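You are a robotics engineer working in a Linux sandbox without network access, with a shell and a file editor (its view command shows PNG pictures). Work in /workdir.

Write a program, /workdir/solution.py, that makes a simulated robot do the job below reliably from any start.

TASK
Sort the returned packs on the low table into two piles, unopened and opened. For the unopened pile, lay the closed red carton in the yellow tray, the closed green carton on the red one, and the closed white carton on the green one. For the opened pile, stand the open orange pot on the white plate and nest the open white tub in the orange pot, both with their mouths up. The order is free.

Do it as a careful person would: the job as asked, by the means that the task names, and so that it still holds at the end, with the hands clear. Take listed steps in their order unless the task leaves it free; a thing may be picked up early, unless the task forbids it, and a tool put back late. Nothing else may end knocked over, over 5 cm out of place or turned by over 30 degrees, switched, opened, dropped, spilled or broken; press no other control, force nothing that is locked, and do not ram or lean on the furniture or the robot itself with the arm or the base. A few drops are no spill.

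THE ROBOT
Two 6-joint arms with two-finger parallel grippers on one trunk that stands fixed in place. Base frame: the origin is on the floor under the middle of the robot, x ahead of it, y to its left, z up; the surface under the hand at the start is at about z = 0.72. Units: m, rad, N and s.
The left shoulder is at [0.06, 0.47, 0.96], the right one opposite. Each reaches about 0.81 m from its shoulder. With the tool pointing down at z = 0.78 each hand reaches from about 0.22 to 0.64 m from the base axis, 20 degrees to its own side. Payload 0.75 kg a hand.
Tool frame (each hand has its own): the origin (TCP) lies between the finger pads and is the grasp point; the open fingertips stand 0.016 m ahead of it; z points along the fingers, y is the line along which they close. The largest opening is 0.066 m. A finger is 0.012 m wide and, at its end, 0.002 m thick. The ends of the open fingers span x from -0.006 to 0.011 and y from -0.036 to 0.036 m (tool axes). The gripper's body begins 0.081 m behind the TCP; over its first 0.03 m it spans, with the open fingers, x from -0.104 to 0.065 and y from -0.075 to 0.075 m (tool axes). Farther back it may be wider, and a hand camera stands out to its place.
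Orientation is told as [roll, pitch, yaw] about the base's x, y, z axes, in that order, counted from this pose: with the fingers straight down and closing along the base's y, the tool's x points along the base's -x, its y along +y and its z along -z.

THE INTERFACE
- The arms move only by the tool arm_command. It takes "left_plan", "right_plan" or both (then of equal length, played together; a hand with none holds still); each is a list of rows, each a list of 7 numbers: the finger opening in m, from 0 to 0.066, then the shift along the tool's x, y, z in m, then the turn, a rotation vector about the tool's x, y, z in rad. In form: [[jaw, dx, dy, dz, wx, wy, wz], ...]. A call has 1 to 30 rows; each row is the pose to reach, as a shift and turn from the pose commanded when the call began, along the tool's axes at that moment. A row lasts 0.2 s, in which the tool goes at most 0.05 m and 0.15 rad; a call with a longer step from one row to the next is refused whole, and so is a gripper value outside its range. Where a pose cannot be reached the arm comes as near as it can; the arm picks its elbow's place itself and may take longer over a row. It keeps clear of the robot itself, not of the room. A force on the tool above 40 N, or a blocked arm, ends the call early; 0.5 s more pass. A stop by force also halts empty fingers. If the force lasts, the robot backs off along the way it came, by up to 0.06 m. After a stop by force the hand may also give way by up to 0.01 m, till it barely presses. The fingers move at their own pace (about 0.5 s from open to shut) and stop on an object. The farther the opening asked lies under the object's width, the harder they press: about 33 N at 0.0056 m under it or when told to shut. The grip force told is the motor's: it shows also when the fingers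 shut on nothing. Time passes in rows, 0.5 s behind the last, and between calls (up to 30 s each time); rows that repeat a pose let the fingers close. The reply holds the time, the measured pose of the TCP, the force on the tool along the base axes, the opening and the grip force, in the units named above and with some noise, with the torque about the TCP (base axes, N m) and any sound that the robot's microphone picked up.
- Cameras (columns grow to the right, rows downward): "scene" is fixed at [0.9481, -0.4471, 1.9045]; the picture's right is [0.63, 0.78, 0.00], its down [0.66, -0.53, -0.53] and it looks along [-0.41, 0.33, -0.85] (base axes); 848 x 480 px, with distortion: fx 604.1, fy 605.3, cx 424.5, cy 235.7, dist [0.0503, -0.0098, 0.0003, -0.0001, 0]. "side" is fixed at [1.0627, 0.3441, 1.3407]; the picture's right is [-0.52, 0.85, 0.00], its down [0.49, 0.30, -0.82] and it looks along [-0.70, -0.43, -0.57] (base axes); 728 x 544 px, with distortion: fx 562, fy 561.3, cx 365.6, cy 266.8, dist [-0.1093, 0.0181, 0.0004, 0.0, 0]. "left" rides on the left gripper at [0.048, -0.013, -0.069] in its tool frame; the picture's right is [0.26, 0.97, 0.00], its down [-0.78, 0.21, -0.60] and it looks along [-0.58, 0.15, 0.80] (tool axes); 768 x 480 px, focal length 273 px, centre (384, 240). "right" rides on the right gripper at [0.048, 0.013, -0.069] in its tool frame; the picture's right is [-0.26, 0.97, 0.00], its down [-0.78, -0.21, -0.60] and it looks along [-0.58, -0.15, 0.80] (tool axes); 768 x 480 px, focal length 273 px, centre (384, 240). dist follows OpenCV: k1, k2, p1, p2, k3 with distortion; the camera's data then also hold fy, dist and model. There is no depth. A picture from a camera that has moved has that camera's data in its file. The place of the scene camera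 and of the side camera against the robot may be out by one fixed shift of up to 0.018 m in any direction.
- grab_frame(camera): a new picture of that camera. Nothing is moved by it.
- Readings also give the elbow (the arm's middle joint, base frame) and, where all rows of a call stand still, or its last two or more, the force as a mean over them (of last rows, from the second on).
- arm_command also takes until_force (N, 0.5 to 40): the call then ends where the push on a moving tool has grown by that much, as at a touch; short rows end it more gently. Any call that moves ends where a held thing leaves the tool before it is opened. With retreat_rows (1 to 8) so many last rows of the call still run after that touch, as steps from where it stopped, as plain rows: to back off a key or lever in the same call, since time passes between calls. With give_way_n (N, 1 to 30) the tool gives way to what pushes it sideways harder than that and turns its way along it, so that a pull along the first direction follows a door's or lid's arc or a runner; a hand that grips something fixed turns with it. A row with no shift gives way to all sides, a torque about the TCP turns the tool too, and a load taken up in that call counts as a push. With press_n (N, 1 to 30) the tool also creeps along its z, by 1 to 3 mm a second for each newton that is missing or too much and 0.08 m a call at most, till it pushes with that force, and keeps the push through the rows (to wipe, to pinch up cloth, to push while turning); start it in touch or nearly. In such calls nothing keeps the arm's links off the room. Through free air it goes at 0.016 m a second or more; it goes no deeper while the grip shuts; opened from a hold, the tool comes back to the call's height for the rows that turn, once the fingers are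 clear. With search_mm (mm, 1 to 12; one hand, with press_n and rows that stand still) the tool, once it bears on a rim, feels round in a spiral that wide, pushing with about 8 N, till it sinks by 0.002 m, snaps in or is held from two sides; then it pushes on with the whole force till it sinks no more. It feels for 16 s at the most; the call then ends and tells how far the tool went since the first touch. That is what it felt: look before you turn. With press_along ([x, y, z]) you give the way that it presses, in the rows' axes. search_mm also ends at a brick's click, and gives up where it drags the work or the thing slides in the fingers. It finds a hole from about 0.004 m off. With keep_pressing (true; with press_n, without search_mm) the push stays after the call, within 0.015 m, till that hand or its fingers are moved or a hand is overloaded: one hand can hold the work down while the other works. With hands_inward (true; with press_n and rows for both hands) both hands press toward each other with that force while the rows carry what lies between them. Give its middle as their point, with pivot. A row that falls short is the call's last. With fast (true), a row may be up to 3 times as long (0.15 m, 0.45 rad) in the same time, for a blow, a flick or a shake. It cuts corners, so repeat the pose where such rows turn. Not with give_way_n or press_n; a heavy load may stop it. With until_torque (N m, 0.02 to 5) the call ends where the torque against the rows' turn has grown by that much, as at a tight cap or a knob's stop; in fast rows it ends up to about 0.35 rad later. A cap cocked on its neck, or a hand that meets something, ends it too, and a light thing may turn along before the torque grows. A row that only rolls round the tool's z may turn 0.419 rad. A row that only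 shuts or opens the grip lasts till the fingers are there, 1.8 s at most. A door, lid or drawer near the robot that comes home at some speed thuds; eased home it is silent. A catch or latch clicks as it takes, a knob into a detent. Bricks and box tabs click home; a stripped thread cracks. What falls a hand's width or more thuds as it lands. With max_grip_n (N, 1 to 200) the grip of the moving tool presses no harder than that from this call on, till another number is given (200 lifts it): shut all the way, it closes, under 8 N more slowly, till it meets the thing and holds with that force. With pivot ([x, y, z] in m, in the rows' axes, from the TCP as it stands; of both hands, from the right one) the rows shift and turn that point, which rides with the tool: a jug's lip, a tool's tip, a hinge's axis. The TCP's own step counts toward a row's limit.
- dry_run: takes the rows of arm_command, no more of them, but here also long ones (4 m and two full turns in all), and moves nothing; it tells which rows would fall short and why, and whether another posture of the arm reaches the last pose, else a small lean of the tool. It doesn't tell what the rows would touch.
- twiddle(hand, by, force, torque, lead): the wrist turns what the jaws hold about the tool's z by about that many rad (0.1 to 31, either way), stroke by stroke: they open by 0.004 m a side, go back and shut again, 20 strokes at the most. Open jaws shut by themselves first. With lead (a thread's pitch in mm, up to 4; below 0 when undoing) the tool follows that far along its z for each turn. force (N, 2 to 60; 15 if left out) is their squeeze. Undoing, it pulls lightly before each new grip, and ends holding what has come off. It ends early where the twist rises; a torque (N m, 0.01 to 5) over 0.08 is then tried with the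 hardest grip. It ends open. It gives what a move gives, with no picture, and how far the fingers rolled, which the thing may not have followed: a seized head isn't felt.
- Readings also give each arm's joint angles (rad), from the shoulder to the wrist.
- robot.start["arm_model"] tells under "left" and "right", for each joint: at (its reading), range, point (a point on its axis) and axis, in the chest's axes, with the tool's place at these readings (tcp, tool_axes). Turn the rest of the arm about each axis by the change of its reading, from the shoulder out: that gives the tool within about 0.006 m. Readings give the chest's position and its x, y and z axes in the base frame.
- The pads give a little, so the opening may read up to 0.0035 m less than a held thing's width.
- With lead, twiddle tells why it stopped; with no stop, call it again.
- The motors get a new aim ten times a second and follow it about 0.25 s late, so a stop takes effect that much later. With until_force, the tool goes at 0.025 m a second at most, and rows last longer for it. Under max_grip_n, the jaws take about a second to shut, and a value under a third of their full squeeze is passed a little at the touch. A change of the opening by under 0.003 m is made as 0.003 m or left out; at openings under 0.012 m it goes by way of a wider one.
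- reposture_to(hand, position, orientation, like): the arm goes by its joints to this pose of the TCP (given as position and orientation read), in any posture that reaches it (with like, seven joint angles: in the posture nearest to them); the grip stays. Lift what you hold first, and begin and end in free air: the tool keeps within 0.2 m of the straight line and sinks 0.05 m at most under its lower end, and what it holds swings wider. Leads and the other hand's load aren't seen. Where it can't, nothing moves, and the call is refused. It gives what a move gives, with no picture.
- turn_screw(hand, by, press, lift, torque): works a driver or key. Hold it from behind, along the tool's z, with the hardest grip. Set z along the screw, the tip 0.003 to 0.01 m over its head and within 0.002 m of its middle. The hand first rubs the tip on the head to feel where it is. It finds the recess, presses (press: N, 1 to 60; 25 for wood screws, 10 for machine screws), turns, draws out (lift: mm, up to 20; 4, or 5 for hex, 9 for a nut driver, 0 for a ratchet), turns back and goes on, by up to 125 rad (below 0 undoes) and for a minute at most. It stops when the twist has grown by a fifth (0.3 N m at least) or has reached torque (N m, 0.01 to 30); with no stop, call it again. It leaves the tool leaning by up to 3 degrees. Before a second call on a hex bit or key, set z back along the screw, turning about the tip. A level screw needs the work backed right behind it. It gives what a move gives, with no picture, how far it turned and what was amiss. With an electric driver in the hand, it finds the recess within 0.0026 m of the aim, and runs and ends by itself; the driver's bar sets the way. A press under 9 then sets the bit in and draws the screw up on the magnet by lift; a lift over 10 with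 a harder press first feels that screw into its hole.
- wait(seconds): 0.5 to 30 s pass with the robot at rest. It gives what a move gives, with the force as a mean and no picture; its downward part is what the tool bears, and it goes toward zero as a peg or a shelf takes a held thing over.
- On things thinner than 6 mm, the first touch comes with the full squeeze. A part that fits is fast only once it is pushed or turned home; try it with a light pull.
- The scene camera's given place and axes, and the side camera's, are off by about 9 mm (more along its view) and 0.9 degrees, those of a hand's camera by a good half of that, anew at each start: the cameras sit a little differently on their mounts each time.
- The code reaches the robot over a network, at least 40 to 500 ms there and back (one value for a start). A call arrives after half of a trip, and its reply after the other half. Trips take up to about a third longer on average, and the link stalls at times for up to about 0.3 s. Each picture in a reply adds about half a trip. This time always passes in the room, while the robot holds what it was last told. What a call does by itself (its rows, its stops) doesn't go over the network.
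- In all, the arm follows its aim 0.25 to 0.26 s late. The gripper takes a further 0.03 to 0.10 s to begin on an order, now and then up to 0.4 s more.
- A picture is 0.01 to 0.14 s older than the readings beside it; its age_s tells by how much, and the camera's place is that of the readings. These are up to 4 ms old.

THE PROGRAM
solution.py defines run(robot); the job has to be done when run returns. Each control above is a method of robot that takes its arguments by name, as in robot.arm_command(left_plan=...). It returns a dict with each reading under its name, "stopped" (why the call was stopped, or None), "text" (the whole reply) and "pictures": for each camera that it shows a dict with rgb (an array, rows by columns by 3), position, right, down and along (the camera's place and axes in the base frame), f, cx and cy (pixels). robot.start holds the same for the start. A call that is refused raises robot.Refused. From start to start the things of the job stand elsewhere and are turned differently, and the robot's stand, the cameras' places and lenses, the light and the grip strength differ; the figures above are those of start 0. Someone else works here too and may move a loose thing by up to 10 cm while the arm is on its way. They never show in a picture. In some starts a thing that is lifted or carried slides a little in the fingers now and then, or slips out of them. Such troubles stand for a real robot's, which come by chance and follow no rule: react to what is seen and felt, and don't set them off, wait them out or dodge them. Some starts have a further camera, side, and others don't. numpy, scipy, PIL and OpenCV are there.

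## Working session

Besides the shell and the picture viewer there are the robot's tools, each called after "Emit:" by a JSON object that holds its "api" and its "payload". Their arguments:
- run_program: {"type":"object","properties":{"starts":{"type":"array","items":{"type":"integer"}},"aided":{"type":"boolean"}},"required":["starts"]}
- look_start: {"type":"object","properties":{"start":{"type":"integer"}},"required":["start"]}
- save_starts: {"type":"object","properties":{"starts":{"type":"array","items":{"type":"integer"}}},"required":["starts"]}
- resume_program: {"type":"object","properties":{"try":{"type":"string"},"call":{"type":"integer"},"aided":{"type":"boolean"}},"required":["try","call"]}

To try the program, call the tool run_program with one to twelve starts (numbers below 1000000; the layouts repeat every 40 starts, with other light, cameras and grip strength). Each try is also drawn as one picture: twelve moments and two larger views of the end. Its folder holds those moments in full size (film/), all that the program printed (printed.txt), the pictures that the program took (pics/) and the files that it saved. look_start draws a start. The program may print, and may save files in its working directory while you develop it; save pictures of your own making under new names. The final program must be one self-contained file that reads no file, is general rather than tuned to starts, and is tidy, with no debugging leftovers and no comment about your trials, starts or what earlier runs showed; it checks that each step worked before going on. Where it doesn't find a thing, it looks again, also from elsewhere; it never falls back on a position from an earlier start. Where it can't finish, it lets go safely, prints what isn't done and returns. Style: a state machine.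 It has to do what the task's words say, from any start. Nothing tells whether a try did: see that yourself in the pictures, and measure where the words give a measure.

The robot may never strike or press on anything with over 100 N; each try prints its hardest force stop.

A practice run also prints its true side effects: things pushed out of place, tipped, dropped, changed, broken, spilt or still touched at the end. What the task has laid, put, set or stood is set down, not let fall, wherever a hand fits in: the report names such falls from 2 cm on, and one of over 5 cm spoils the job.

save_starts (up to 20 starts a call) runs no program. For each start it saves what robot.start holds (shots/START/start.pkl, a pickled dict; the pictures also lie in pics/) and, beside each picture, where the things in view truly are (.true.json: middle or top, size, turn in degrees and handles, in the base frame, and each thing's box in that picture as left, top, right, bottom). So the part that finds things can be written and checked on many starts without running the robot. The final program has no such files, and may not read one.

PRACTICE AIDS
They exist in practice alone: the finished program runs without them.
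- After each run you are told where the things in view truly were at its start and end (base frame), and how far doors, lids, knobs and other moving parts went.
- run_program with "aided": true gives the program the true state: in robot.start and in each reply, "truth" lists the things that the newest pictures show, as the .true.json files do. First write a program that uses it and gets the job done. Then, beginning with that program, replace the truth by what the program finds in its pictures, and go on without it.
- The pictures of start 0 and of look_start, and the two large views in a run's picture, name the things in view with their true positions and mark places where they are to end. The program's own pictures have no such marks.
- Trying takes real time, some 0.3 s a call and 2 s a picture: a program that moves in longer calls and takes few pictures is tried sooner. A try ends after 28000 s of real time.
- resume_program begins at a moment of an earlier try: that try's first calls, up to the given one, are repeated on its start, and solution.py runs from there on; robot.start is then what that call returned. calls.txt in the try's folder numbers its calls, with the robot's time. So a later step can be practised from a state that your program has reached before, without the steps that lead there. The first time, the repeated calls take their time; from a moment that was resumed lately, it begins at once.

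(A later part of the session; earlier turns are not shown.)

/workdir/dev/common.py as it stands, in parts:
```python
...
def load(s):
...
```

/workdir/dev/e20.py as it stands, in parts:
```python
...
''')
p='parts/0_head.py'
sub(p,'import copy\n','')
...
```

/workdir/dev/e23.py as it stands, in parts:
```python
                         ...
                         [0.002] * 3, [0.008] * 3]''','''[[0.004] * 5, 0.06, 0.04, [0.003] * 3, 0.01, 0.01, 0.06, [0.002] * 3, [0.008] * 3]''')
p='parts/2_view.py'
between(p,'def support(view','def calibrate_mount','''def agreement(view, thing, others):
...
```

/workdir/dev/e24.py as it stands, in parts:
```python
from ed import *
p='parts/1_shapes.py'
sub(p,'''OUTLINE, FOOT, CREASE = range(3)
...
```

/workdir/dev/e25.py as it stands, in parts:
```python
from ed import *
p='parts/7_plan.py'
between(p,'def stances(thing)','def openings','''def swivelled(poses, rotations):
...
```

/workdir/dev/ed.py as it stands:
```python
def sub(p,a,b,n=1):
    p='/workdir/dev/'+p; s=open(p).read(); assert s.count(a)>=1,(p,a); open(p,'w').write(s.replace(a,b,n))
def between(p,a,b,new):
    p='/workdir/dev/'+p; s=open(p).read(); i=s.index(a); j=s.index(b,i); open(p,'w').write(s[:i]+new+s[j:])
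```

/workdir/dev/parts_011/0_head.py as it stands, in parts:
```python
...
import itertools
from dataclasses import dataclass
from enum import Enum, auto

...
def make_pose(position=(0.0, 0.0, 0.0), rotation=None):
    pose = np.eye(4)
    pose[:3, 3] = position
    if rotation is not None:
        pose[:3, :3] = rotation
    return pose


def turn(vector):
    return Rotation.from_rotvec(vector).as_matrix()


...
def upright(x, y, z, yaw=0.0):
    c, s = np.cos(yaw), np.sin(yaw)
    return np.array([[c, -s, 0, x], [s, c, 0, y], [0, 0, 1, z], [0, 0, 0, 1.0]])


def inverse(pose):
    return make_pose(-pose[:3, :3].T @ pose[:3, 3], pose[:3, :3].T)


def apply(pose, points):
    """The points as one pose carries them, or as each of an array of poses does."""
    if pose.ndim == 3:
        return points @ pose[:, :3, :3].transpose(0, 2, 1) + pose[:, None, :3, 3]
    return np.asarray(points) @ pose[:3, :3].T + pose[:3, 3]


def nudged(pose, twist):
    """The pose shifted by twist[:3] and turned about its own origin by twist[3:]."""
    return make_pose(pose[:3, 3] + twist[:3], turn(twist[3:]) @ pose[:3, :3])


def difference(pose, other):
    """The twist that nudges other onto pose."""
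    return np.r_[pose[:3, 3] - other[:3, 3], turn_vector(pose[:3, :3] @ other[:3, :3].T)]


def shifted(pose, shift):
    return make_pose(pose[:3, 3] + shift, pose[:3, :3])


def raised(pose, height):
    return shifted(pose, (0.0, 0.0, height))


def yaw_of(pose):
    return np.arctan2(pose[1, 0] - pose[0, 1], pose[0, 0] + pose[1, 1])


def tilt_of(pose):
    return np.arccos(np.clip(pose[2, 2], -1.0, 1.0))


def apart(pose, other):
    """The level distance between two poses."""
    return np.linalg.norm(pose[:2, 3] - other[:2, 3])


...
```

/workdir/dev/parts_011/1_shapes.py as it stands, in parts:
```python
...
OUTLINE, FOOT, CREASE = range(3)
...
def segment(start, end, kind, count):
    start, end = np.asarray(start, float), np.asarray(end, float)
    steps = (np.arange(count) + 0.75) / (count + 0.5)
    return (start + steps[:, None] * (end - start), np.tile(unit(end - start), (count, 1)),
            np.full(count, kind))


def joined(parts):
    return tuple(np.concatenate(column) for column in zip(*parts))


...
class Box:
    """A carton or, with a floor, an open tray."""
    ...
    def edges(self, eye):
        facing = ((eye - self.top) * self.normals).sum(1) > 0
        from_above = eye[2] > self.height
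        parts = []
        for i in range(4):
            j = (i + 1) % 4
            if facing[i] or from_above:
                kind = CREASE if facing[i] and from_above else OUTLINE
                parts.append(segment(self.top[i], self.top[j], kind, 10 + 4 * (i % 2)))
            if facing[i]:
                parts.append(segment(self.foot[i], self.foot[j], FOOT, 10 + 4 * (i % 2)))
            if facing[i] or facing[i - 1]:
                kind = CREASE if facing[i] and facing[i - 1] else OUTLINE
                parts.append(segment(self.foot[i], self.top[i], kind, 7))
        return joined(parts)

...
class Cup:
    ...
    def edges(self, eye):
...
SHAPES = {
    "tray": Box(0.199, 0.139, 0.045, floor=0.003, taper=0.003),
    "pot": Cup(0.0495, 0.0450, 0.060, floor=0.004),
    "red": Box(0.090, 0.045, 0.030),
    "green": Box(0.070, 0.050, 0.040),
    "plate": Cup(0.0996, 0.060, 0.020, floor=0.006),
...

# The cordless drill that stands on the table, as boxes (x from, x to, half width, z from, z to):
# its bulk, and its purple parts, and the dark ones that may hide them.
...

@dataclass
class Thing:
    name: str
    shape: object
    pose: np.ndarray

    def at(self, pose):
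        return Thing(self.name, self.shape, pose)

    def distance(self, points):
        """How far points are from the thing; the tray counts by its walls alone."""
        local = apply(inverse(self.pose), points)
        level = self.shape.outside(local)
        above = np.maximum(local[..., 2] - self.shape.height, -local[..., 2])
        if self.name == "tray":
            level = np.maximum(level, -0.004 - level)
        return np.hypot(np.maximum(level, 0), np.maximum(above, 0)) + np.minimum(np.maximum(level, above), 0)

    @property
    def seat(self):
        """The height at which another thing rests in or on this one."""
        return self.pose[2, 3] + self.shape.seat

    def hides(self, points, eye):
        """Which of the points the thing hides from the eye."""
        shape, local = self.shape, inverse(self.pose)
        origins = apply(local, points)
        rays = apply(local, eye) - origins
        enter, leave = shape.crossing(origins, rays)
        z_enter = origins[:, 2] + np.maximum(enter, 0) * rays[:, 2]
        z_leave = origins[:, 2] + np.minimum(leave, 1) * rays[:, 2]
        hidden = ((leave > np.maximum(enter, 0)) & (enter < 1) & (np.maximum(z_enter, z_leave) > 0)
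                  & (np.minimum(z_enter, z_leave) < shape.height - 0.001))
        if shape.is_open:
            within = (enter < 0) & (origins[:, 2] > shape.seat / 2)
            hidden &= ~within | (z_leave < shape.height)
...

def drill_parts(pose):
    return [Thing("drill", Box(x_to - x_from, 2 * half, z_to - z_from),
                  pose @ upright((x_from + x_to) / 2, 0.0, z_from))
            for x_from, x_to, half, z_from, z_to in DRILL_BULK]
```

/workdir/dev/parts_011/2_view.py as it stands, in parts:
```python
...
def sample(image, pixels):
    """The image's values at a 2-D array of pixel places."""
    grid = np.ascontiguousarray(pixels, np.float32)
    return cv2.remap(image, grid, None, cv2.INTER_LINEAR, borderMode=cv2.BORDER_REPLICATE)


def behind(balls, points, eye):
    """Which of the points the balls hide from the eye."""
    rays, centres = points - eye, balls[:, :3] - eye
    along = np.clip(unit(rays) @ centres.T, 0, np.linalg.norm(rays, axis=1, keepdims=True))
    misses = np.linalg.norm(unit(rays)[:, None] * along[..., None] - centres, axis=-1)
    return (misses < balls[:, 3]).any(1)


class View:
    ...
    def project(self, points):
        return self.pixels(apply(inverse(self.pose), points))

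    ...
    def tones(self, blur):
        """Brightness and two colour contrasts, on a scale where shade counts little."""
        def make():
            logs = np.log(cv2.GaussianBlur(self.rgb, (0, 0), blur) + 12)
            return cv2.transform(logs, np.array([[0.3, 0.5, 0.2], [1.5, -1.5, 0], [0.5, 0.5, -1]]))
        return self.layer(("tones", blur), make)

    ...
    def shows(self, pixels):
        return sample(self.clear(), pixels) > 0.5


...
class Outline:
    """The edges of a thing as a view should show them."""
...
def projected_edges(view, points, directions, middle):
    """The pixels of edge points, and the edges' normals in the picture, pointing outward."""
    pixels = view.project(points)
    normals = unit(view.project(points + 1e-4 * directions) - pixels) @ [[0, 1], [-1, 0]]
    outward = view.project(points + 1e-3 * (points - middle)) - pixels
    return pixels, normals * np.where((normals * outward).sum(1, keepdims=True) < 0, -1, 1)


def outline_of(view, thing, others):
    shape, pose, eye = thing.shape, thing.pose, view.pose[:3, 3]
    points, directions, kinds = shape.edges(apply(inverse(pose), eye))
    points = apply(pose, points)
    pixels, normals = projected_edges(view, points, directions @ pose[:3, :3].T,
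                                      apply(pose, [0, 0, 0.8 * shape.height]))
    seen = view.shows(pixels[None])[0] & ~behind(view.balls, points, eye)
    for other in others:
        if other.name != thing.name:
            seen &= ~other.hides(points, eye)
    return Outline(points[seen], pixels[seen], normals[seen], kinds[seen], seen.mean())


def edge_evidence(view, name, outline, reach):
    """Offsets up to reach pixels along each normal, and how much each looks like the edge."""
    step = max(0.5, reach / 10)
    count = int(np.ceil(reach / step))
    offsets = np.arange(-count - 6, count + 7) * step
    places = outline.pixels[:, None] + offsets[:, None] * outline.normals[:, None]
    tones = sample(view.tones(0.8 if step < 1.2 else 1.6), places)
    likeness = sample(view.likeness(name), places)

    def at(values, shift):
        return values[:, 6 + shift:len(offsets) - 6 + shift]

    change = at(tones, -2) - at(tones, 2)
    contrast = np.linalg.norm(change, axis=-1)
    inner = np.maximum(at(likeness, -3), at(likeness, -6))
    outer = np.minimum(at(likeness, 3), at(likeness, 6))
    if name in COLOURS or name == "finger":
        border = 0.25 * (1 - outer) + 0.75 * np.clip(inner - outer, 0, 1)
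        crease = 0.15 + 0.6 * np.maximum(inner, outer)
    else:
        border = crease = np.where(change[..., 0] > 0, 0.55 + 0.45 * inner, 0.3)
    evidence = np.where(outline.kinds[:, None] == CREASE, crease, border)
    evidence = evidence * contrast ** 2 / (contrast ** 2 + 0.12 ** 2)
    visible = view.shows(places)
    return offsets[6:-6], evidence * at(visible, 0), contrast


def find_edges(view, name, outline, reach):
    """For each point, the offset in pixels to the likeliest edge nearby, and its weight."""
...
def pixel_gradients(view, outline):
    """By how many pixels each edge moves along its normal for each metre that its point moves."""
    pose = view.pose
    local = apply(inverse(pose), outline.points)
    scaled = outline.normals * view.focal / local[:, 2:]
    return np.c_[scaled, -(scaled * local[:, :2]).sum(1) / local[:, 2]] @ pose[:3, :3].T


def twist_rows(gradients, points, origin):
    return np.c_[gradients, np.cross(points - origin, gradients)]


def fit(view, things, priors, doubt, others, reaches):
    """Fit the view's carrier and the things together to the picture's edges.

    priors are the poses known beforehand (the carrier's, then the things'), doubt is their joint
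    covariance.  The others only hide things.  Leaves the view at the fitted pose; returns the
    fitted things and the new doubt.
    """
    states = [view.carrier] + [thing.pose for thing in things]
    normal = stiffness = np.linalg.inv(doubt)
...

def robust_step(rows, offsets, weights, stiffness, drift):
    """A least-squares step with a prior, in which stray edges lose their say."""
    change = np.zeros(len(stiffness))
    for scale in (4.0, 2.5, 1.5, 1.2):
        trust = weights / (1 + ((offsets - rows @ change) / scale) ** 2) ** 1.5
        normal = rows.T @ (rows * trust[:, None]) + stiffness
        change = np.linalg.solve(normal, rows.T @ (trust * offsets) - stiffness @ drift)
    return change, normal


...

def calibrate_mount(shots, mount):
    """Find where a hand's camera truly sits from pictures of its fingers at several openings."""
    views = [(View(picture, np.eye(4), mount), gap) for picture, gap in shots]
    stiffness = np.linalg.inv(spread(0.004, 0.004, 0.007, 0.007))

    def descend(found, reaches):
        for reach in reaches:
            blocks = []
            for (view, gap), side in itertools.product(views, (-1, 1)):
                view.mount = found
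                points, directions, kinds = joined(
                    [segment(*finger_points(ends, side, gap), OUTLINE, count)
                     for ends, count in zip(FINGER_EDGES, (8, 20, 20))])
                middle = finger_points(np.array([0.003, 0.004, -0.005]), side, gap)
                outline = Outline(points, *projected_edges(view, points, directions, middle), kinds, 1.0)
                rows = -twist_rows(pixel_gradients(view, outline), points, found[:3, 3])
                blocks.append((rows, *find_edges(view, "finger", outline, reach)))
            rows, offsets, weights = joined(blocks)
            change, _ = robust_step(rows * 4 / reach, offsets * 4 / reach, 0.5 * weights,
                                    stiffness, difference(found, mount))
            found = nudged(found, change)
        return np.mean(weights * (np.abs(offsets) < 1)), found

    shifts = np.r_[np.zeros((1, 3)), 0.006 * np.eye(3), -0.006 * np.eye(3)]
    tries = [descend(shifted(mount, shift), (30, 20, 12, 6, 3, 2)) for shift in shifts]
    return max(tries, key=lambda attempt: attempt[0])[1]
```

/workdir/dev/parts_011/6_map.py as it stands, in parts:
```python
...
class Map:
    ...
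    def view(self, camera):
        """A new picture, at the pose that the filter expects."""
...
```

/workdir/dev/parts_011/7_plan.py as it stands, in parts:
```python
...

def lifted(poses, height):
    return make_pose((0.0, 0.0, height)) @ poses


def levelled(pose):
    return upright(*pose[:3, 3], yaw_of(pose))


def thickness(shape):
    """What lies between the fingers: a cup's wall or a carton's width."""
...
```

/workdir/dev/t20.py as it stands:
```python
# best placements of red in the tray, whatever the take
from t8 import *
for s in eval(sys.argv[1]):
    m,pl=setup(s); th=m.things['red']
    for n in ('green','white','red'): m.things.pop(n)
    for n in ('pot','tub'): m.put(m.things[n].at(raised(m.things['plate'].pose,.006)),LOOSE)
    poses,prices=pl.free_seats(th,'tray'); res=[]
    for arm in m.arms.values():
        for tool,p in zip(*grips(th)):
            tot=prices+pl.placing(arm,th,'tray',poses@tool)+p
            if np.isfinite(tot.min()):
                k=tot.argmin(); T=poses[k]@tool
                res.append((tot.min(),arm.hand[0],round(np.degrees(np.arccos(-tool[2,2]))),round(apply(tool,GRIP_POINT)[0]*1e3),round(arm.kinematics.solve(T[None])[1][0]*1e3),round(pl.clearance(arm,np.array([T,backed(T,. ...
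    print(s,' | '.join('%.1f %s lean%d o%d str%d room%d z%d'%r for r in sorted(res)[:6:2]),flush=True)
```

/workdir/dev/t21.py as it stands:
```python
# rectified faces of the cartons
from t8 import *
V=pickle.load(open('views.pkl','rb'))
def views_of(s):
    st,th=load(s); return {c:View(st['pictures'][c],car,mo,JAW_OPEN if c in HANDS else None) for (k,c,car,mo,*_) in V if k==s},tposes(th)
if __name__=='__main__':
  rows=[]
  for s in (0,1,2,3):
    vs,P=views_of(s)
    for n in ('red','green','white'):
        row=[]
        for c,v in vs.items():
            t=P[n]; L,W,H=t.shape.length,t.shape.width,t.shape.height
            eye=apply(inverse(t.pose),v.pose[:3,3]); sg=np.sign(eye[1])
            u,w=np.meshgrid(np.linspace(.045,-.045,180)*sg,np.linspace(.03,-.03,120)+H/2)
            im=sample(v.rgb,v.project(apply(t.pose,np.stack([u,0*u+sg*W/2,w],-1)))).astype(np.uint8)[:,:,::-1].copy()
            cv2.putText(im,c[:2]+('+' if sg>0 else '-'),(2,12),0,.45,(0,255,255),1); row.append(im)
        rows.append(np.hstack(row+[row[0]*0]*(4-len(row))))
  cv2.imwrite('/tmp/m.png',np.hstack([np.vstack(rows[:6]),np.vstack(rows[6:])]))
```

View /tmp/m.png

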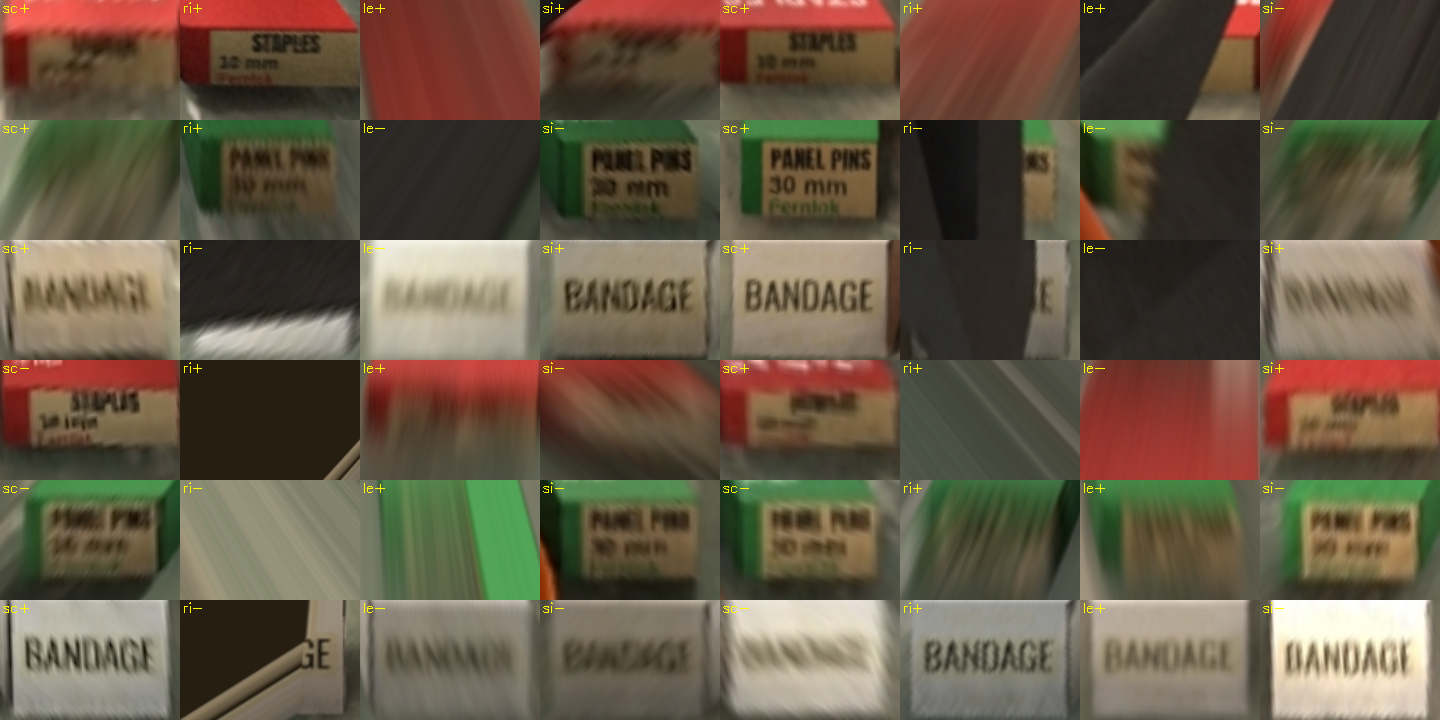

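```bash
cd /workdir/dev; export OMP_NUM_THREADS=1 OPENBLAS_NUM_THREADS=1; python - <<'E'
from ed import *
p='parts/0_head.py'
sub(p,"from dataclasses import dataclass\n","from collections import Counter\nfrom dataclasses import dataclass, field\n")
sub(p,'''def yaw_of(pose):''','''def lifted(poses, height):
    return make_pose((0.0, 0.0, height)) @ poses


def yaw_of(pose):''')
sub(p,'''def apart(pose, other):''','''def levelled(pose):
    return upright(*pose[:3, 3], yaw_of(pose))


def apart(pose, other):''')
sub(p,'''def raised(pose, height):
    return shifted(pose, (0.0, 0.0, height))


''','')
import re,glob
for f in glob.glob('parts/*.py')+['t20.py']:
    s=open(f).read(); open(f,'w').write(s.replace('raised(','lifted('))
p='parts/7_plan.py'
sub(p,'''def lifted(poses, height):
    return make_pose((0.0, 0.0, height)) @ poses


def levelled(pose):
    return upright(*pose[:3, 3], yaw_of(pose))


''','')
p='parts/1_shapes.py'
sub(p,'''        from_above = eye[2] > self.height
''','''        from_above, from_below = eye[2] > self.height, eye[2] < 0
''')
sub(p,'''            if facing[i]:
                parts.append(segment(self.foot[i], self.foot[j], FOOT, 10 + 4 * (i % 2)))
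''','''            if facing[i] or from_below:
                kind = CREASE if facing[i] and from_below else FOOT
                parts.append(segment(self.foot[i], self.foot[j], kind, 10 + 4 * (i % 2)))
''')
sub(p,'''# The cordless drill that''','''CARTONS = ("red", "green", "white")

# A carton's own axes as it lies upright or upside down, on either side, and on either end.
LYING_WAYS = [(turn(quarter) @ turn([0.0, half, 0.0])).round()
              for quarter in ([0.0, 0.0, 0.0], [np.pi / 2, 0.0, 0.0], [0.0, np.pi / 2, 0.0]) for half in (0.0, np.pi)]
LEANING = 0.12

# The cordless drill that''')
between(p,'''@dataclass
class Thing:''','''    def distance(self''','''@dataclass
class Thing:
    """A thing with the shape that it has as it lies; axes are its own axes in that shape's."""
    name: str
    shape: object
    pose: np.ndarray
    axes: np.ndarray = field(default_factory=lambda: np.eye(3))

    def at(self, pose):
        return Thing(self.name, self.shape, pose, self.axes)

    @property
    def middle(self):
        """The pose of the thing's middle, with its own axes."""
        return self.pose @ make_pose((0.0, 0.0, self.shape.height / 2), self.axes)

    @property
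    def leans(self):
        return tilt_of(self.pose) > LEANING

    @property
    def stand(self):
        """The pose, made level unless the thing leans."""
        return self.pose if self.leans else levelled(self.pose)

    @property
    def turns_to_upright(self):
        """How many quarter turns in the fingers it takes to bring the top up."""
        return 0 if self.axes[2, 2] > 0.5 else 1 if abs(self.axes[2, 0]) > 0.5 else 2

    @property
    def bottom(self):
        return apply(self.pose, self.shape.hull)[:, 2].min()

''')
sub(p,'''def drill_parts(pose):''','''def lying(name, middle):
    """The thing with its middle at a pose; a carton is taken to lie on its lowest face."""
    shape, axes = SHAPES[name], np.eye(3)
    if name in CARTONS:
        axes = max(LYING_WAYS, key=lambda way: middle[2, :3] @ way[2])
        shape = Box(*np.abs(axes @ [shape.length, shape.width, shape.height]))
    return Thing(name, shape, middle @ inverse(make_pose((0.0, 0.0, shape.height / 2), axes)), axes)


def drill_parts(pose):''')

p='parts/2_view.py'
between(p,'''def fit(view, things''','''def robust_step''','''def edge_misfits(view, thing, others, reach):
    """Points of a thing's edges, how their offsets from the picture's edges grow as they move,
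    these offsets and their weights; or None if too little of it shows."""
    outline = outline_of(view, thing, others)
    if len(outline.points) < 6:
        return None
    offsets, weights = find_edges(view, thing.name, outline, reach)
    gradients = pixel_gradients(view, outline)
    noise = np.hypot(reach / 4, 0.0005 * np.linalg.norm(gradients, axis=1))
    return (outline.points, gradients / noise[:, None], offsets / noise,
            weights * np.where(outline.kinds == OUTLINE, 0.25, 0.12))


def fit(view, things, priors, doubt, others, reaches):
    """Fit the view's carrier and the things together to the picture's edges.

    priors are the poses known beforehand (the carrier's, then the things'), doubt is their joint
    covariance.  The others only hide things.  Leaves the view at the fitted pose; returns the
    fitted things and the new doubt.
    """
    states = [view.carrier] + [thing.pose for thing in things]
    normal = stiffness = np.linalg.inv(doubt)
    for reach in reaches:
        placed = [thing.at(state) for thing, state in zip(things, states[1:])]
        blocks = []
        for index, thing in enumerate(placed, 1):
            misfits = edge_misfits(view, thing, placed + others, reach)
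            if misfits:
                points, gradients, offsets, weights = misfits
                rows = np.zeros((len(offsets), len(stiffness)))
                rows[:, :6] = -twist_rows(gradients, points, view.carrier[:3, 3])
                rows[:, 6 * index:6 * index + 6] = twist_rows(gradients, points, thing.pose[:3, 3])
                blocks.append((rows, offsets, weights))
        if not blocks:
            break
        drift = np.concatenate([difference(*pair) for pair in zip(states, priors)])
        change, normal = robust_step(*joined(blocks), stiffness, drift)
        states = [nudged(state, twist) for state, twist in zip(states, change.reshape(-1, 6))]
        view.carrier = states[0]
    return [thing.at(state) for thing, state in zip(things, states[1:])], np.linalg.inv(normal)


def refine(views, thing, doubt, others, reaches):
    """Fit one thing to the edges in views whose own poses are taken as they are."""
    prior, stiffness = thing.pose, np.linalg.inv(doubt)
    for reach in reaches:
        misfits = list(filter(None, (edge_misfits(view, thing, others, reach) for view in views)))
        if misfits:
            points, gradients, offsets, weights = joined(misfits)
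            change, _ = robust_step(twist_rows(gradients, points, thing.pose[:3, 3]), offsets, weights,
                                    stiffness, difference(thing.pose, prior))
            thing = thing.at(nudged(thing.pose, change))
    return thing


''')
between(p,'''def outline_of(view''','''def edge_evidence''','''def in_sight(view, points, name, others):
    """Which points of the named thing the view shows."""
    eye = view.pose[:3, 3]
    seen = view.shows(view.project(points)[None])[0] & ~behind(view.balls, points, eye)
    for other in others:
        if other.name != name:
            seen &= ~other.hides(points, eye)
    return seen


def outline_of(view, thing, others):
    shape, pose = thing.shape, thing.pose
    points, directions, kinds = shape.edges(apply(inverse(pose), view.pose[:3, 3]))
    points = apply(pose, points)
    pixels, normals = projected_edges(view, points, directions @ pose[:3, :3].T,
                                      apply(pose, [0, 0, 0.8 * shape.height]))
    seen = in_sight(view, points, thing.name, others)
    return Outline(points[seen], pixels[seen], normals[seen], kinds[seen], seen.mean())


''')
sub(p,'''def calibrate_mount(''','''@dataclass
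class Label:
    """A picture of a carton's long side, a millimetre a pixel, and how many pixels each had in the view."""
    patch: np.ndarray
    sharpness: float

    def same_way_up(self, other):
        """Above 0 if the other label fits this one better as it is than upside down."""
        scores = [cv2.matchTemplate(self.patch, patch[2:-2, 2:-2], cv2.TM_CCOEFF_NORMED).max()
                  for patch in (other.patch, cv2.rotate(other.patch, cv2.ROTATE_180))]
        return (scores[0] - scores[1]) * max(*scores, 0.0) ** 2


def read_label(view, thing, others):
    """The label that a carton turns to a view, or None if that is hidden."""
    shape, middle = SHAPES[thing.name], thing.middle
    side = np.sign(apply(inverse(middle), view.pose[:3, 3])[1] or 1.0)
    along, up = np.meshgrid(*(np.arange(size / 2 - 0.002, 0.002 - size / 2, -0.001)
                              for size in (shape.length, shape.height)))
    points = apply(middle, np.dstack([side * along, np.full_like(up, side * shape.width / 2), up]))
    if in_sight(view, points[3::6, 3::6].reshape(-1, 3), thing.name, others).mean() < 0.92:
        return None
    pixels = view.project(points)
    steps = np.array([np.diff(pixels, axis=axis).mean((0, 1)) for axis in (1, 0)])
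    patch = sample(view.tones(0.5), pixels)
    return Label(patch - cv2.GaussianBlur(patch, (0, 0), 6), max(np.linalg.det(steps), 0) / np.linalg.norm(steps))


def calibrate_mount(''')
E
./build.sh; cat > t22.py <<'E'
from t21 import *
R={n:[] for n in CARTONS}; M={n:[] for n in CARTONS}
for s in range(40):
    vs,P=views_of(s); th=load(s)[1]; oth=list(P.values())+drill_parts(upright(*th['gun']['xy'],.72,np.radians(th['gun']['yaw'])))
    for n in CARTONS:
        L=sorted(filter(None,(read_label(v,P[n],oth) for v in vs.values())),key=lambda l:-l.sharpness)
        M[n].append(L[0].sharpness if L else 0)
        for l in L[1:]: R[n].append((l.sharpness,L[0].same_way_up(l)))
np.set_printoptions(precision=2)
for n in CARTONS:
    r=np.array(R[n]); print(n,'best sharpness',np.percentile(M[n],[0,10,50]))
    for a,b in ((0,.05),(.05,.1),(.1,.15),(.15,.2),(.2,.3),(.3,1)):
        e=r[(r[:,0]>=a)&(r[:,0]<b),1]
        if len(e): print('  ',a,len(e),np.percentile(e,[0,20,50,100]).round(3).tolist())
E
python t22.py
```

```text
red best sharpness [0.09 0.19 0.28]
   0 24 [-0.005, -0.0, 0.003, 0.149]
   0.05 17 [0.026, 0.091, 0.136, 0.51]
   0.1 16 [0.062, 0.151, 0.228, 0.622]
   0.15 11 [0.192, 0.452, 0.571, 0.625]
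   0.2 15 [0.2, 0.381, 0.571, 0.699]
   0.3 1 [0.447, 0.447, 0.447, 0.447]
green best sharpness [0.17 0.22 0.27]
   0 14 [-0.002, 0.0, 0.003, 0.051]
   0.05 17 [-0.001, 0.037, 0.087, 0.264]
   0.1 12 [0.056, 0.177, 0.26, 0.434]
   0.15 22 [0.086, 0.37, 0.474, 0.656]
   0.2 18 [0.1, 0.449, 0.585, 0.721]
   0.3 3 [0.514, 0.52, 0.53, 0.746]
white best sharpness [0.17 0.24 0.3 ]
   0 13 [-0.0, 0.0, 0.0, 0.002]
   0.05 9 [-0.002, 0.007, 0.013, 0.065]
   0.1 8 [0.02, 0.053, 0.062, 0.101]
   0.15 19 [0.026, 0.052, 0.073, 0.164]
   0.2 32 [0.058, 0.105, 0.171, 0.345]
   0.3 3 [0.176, 0.184, 0.196, 0.261]
```

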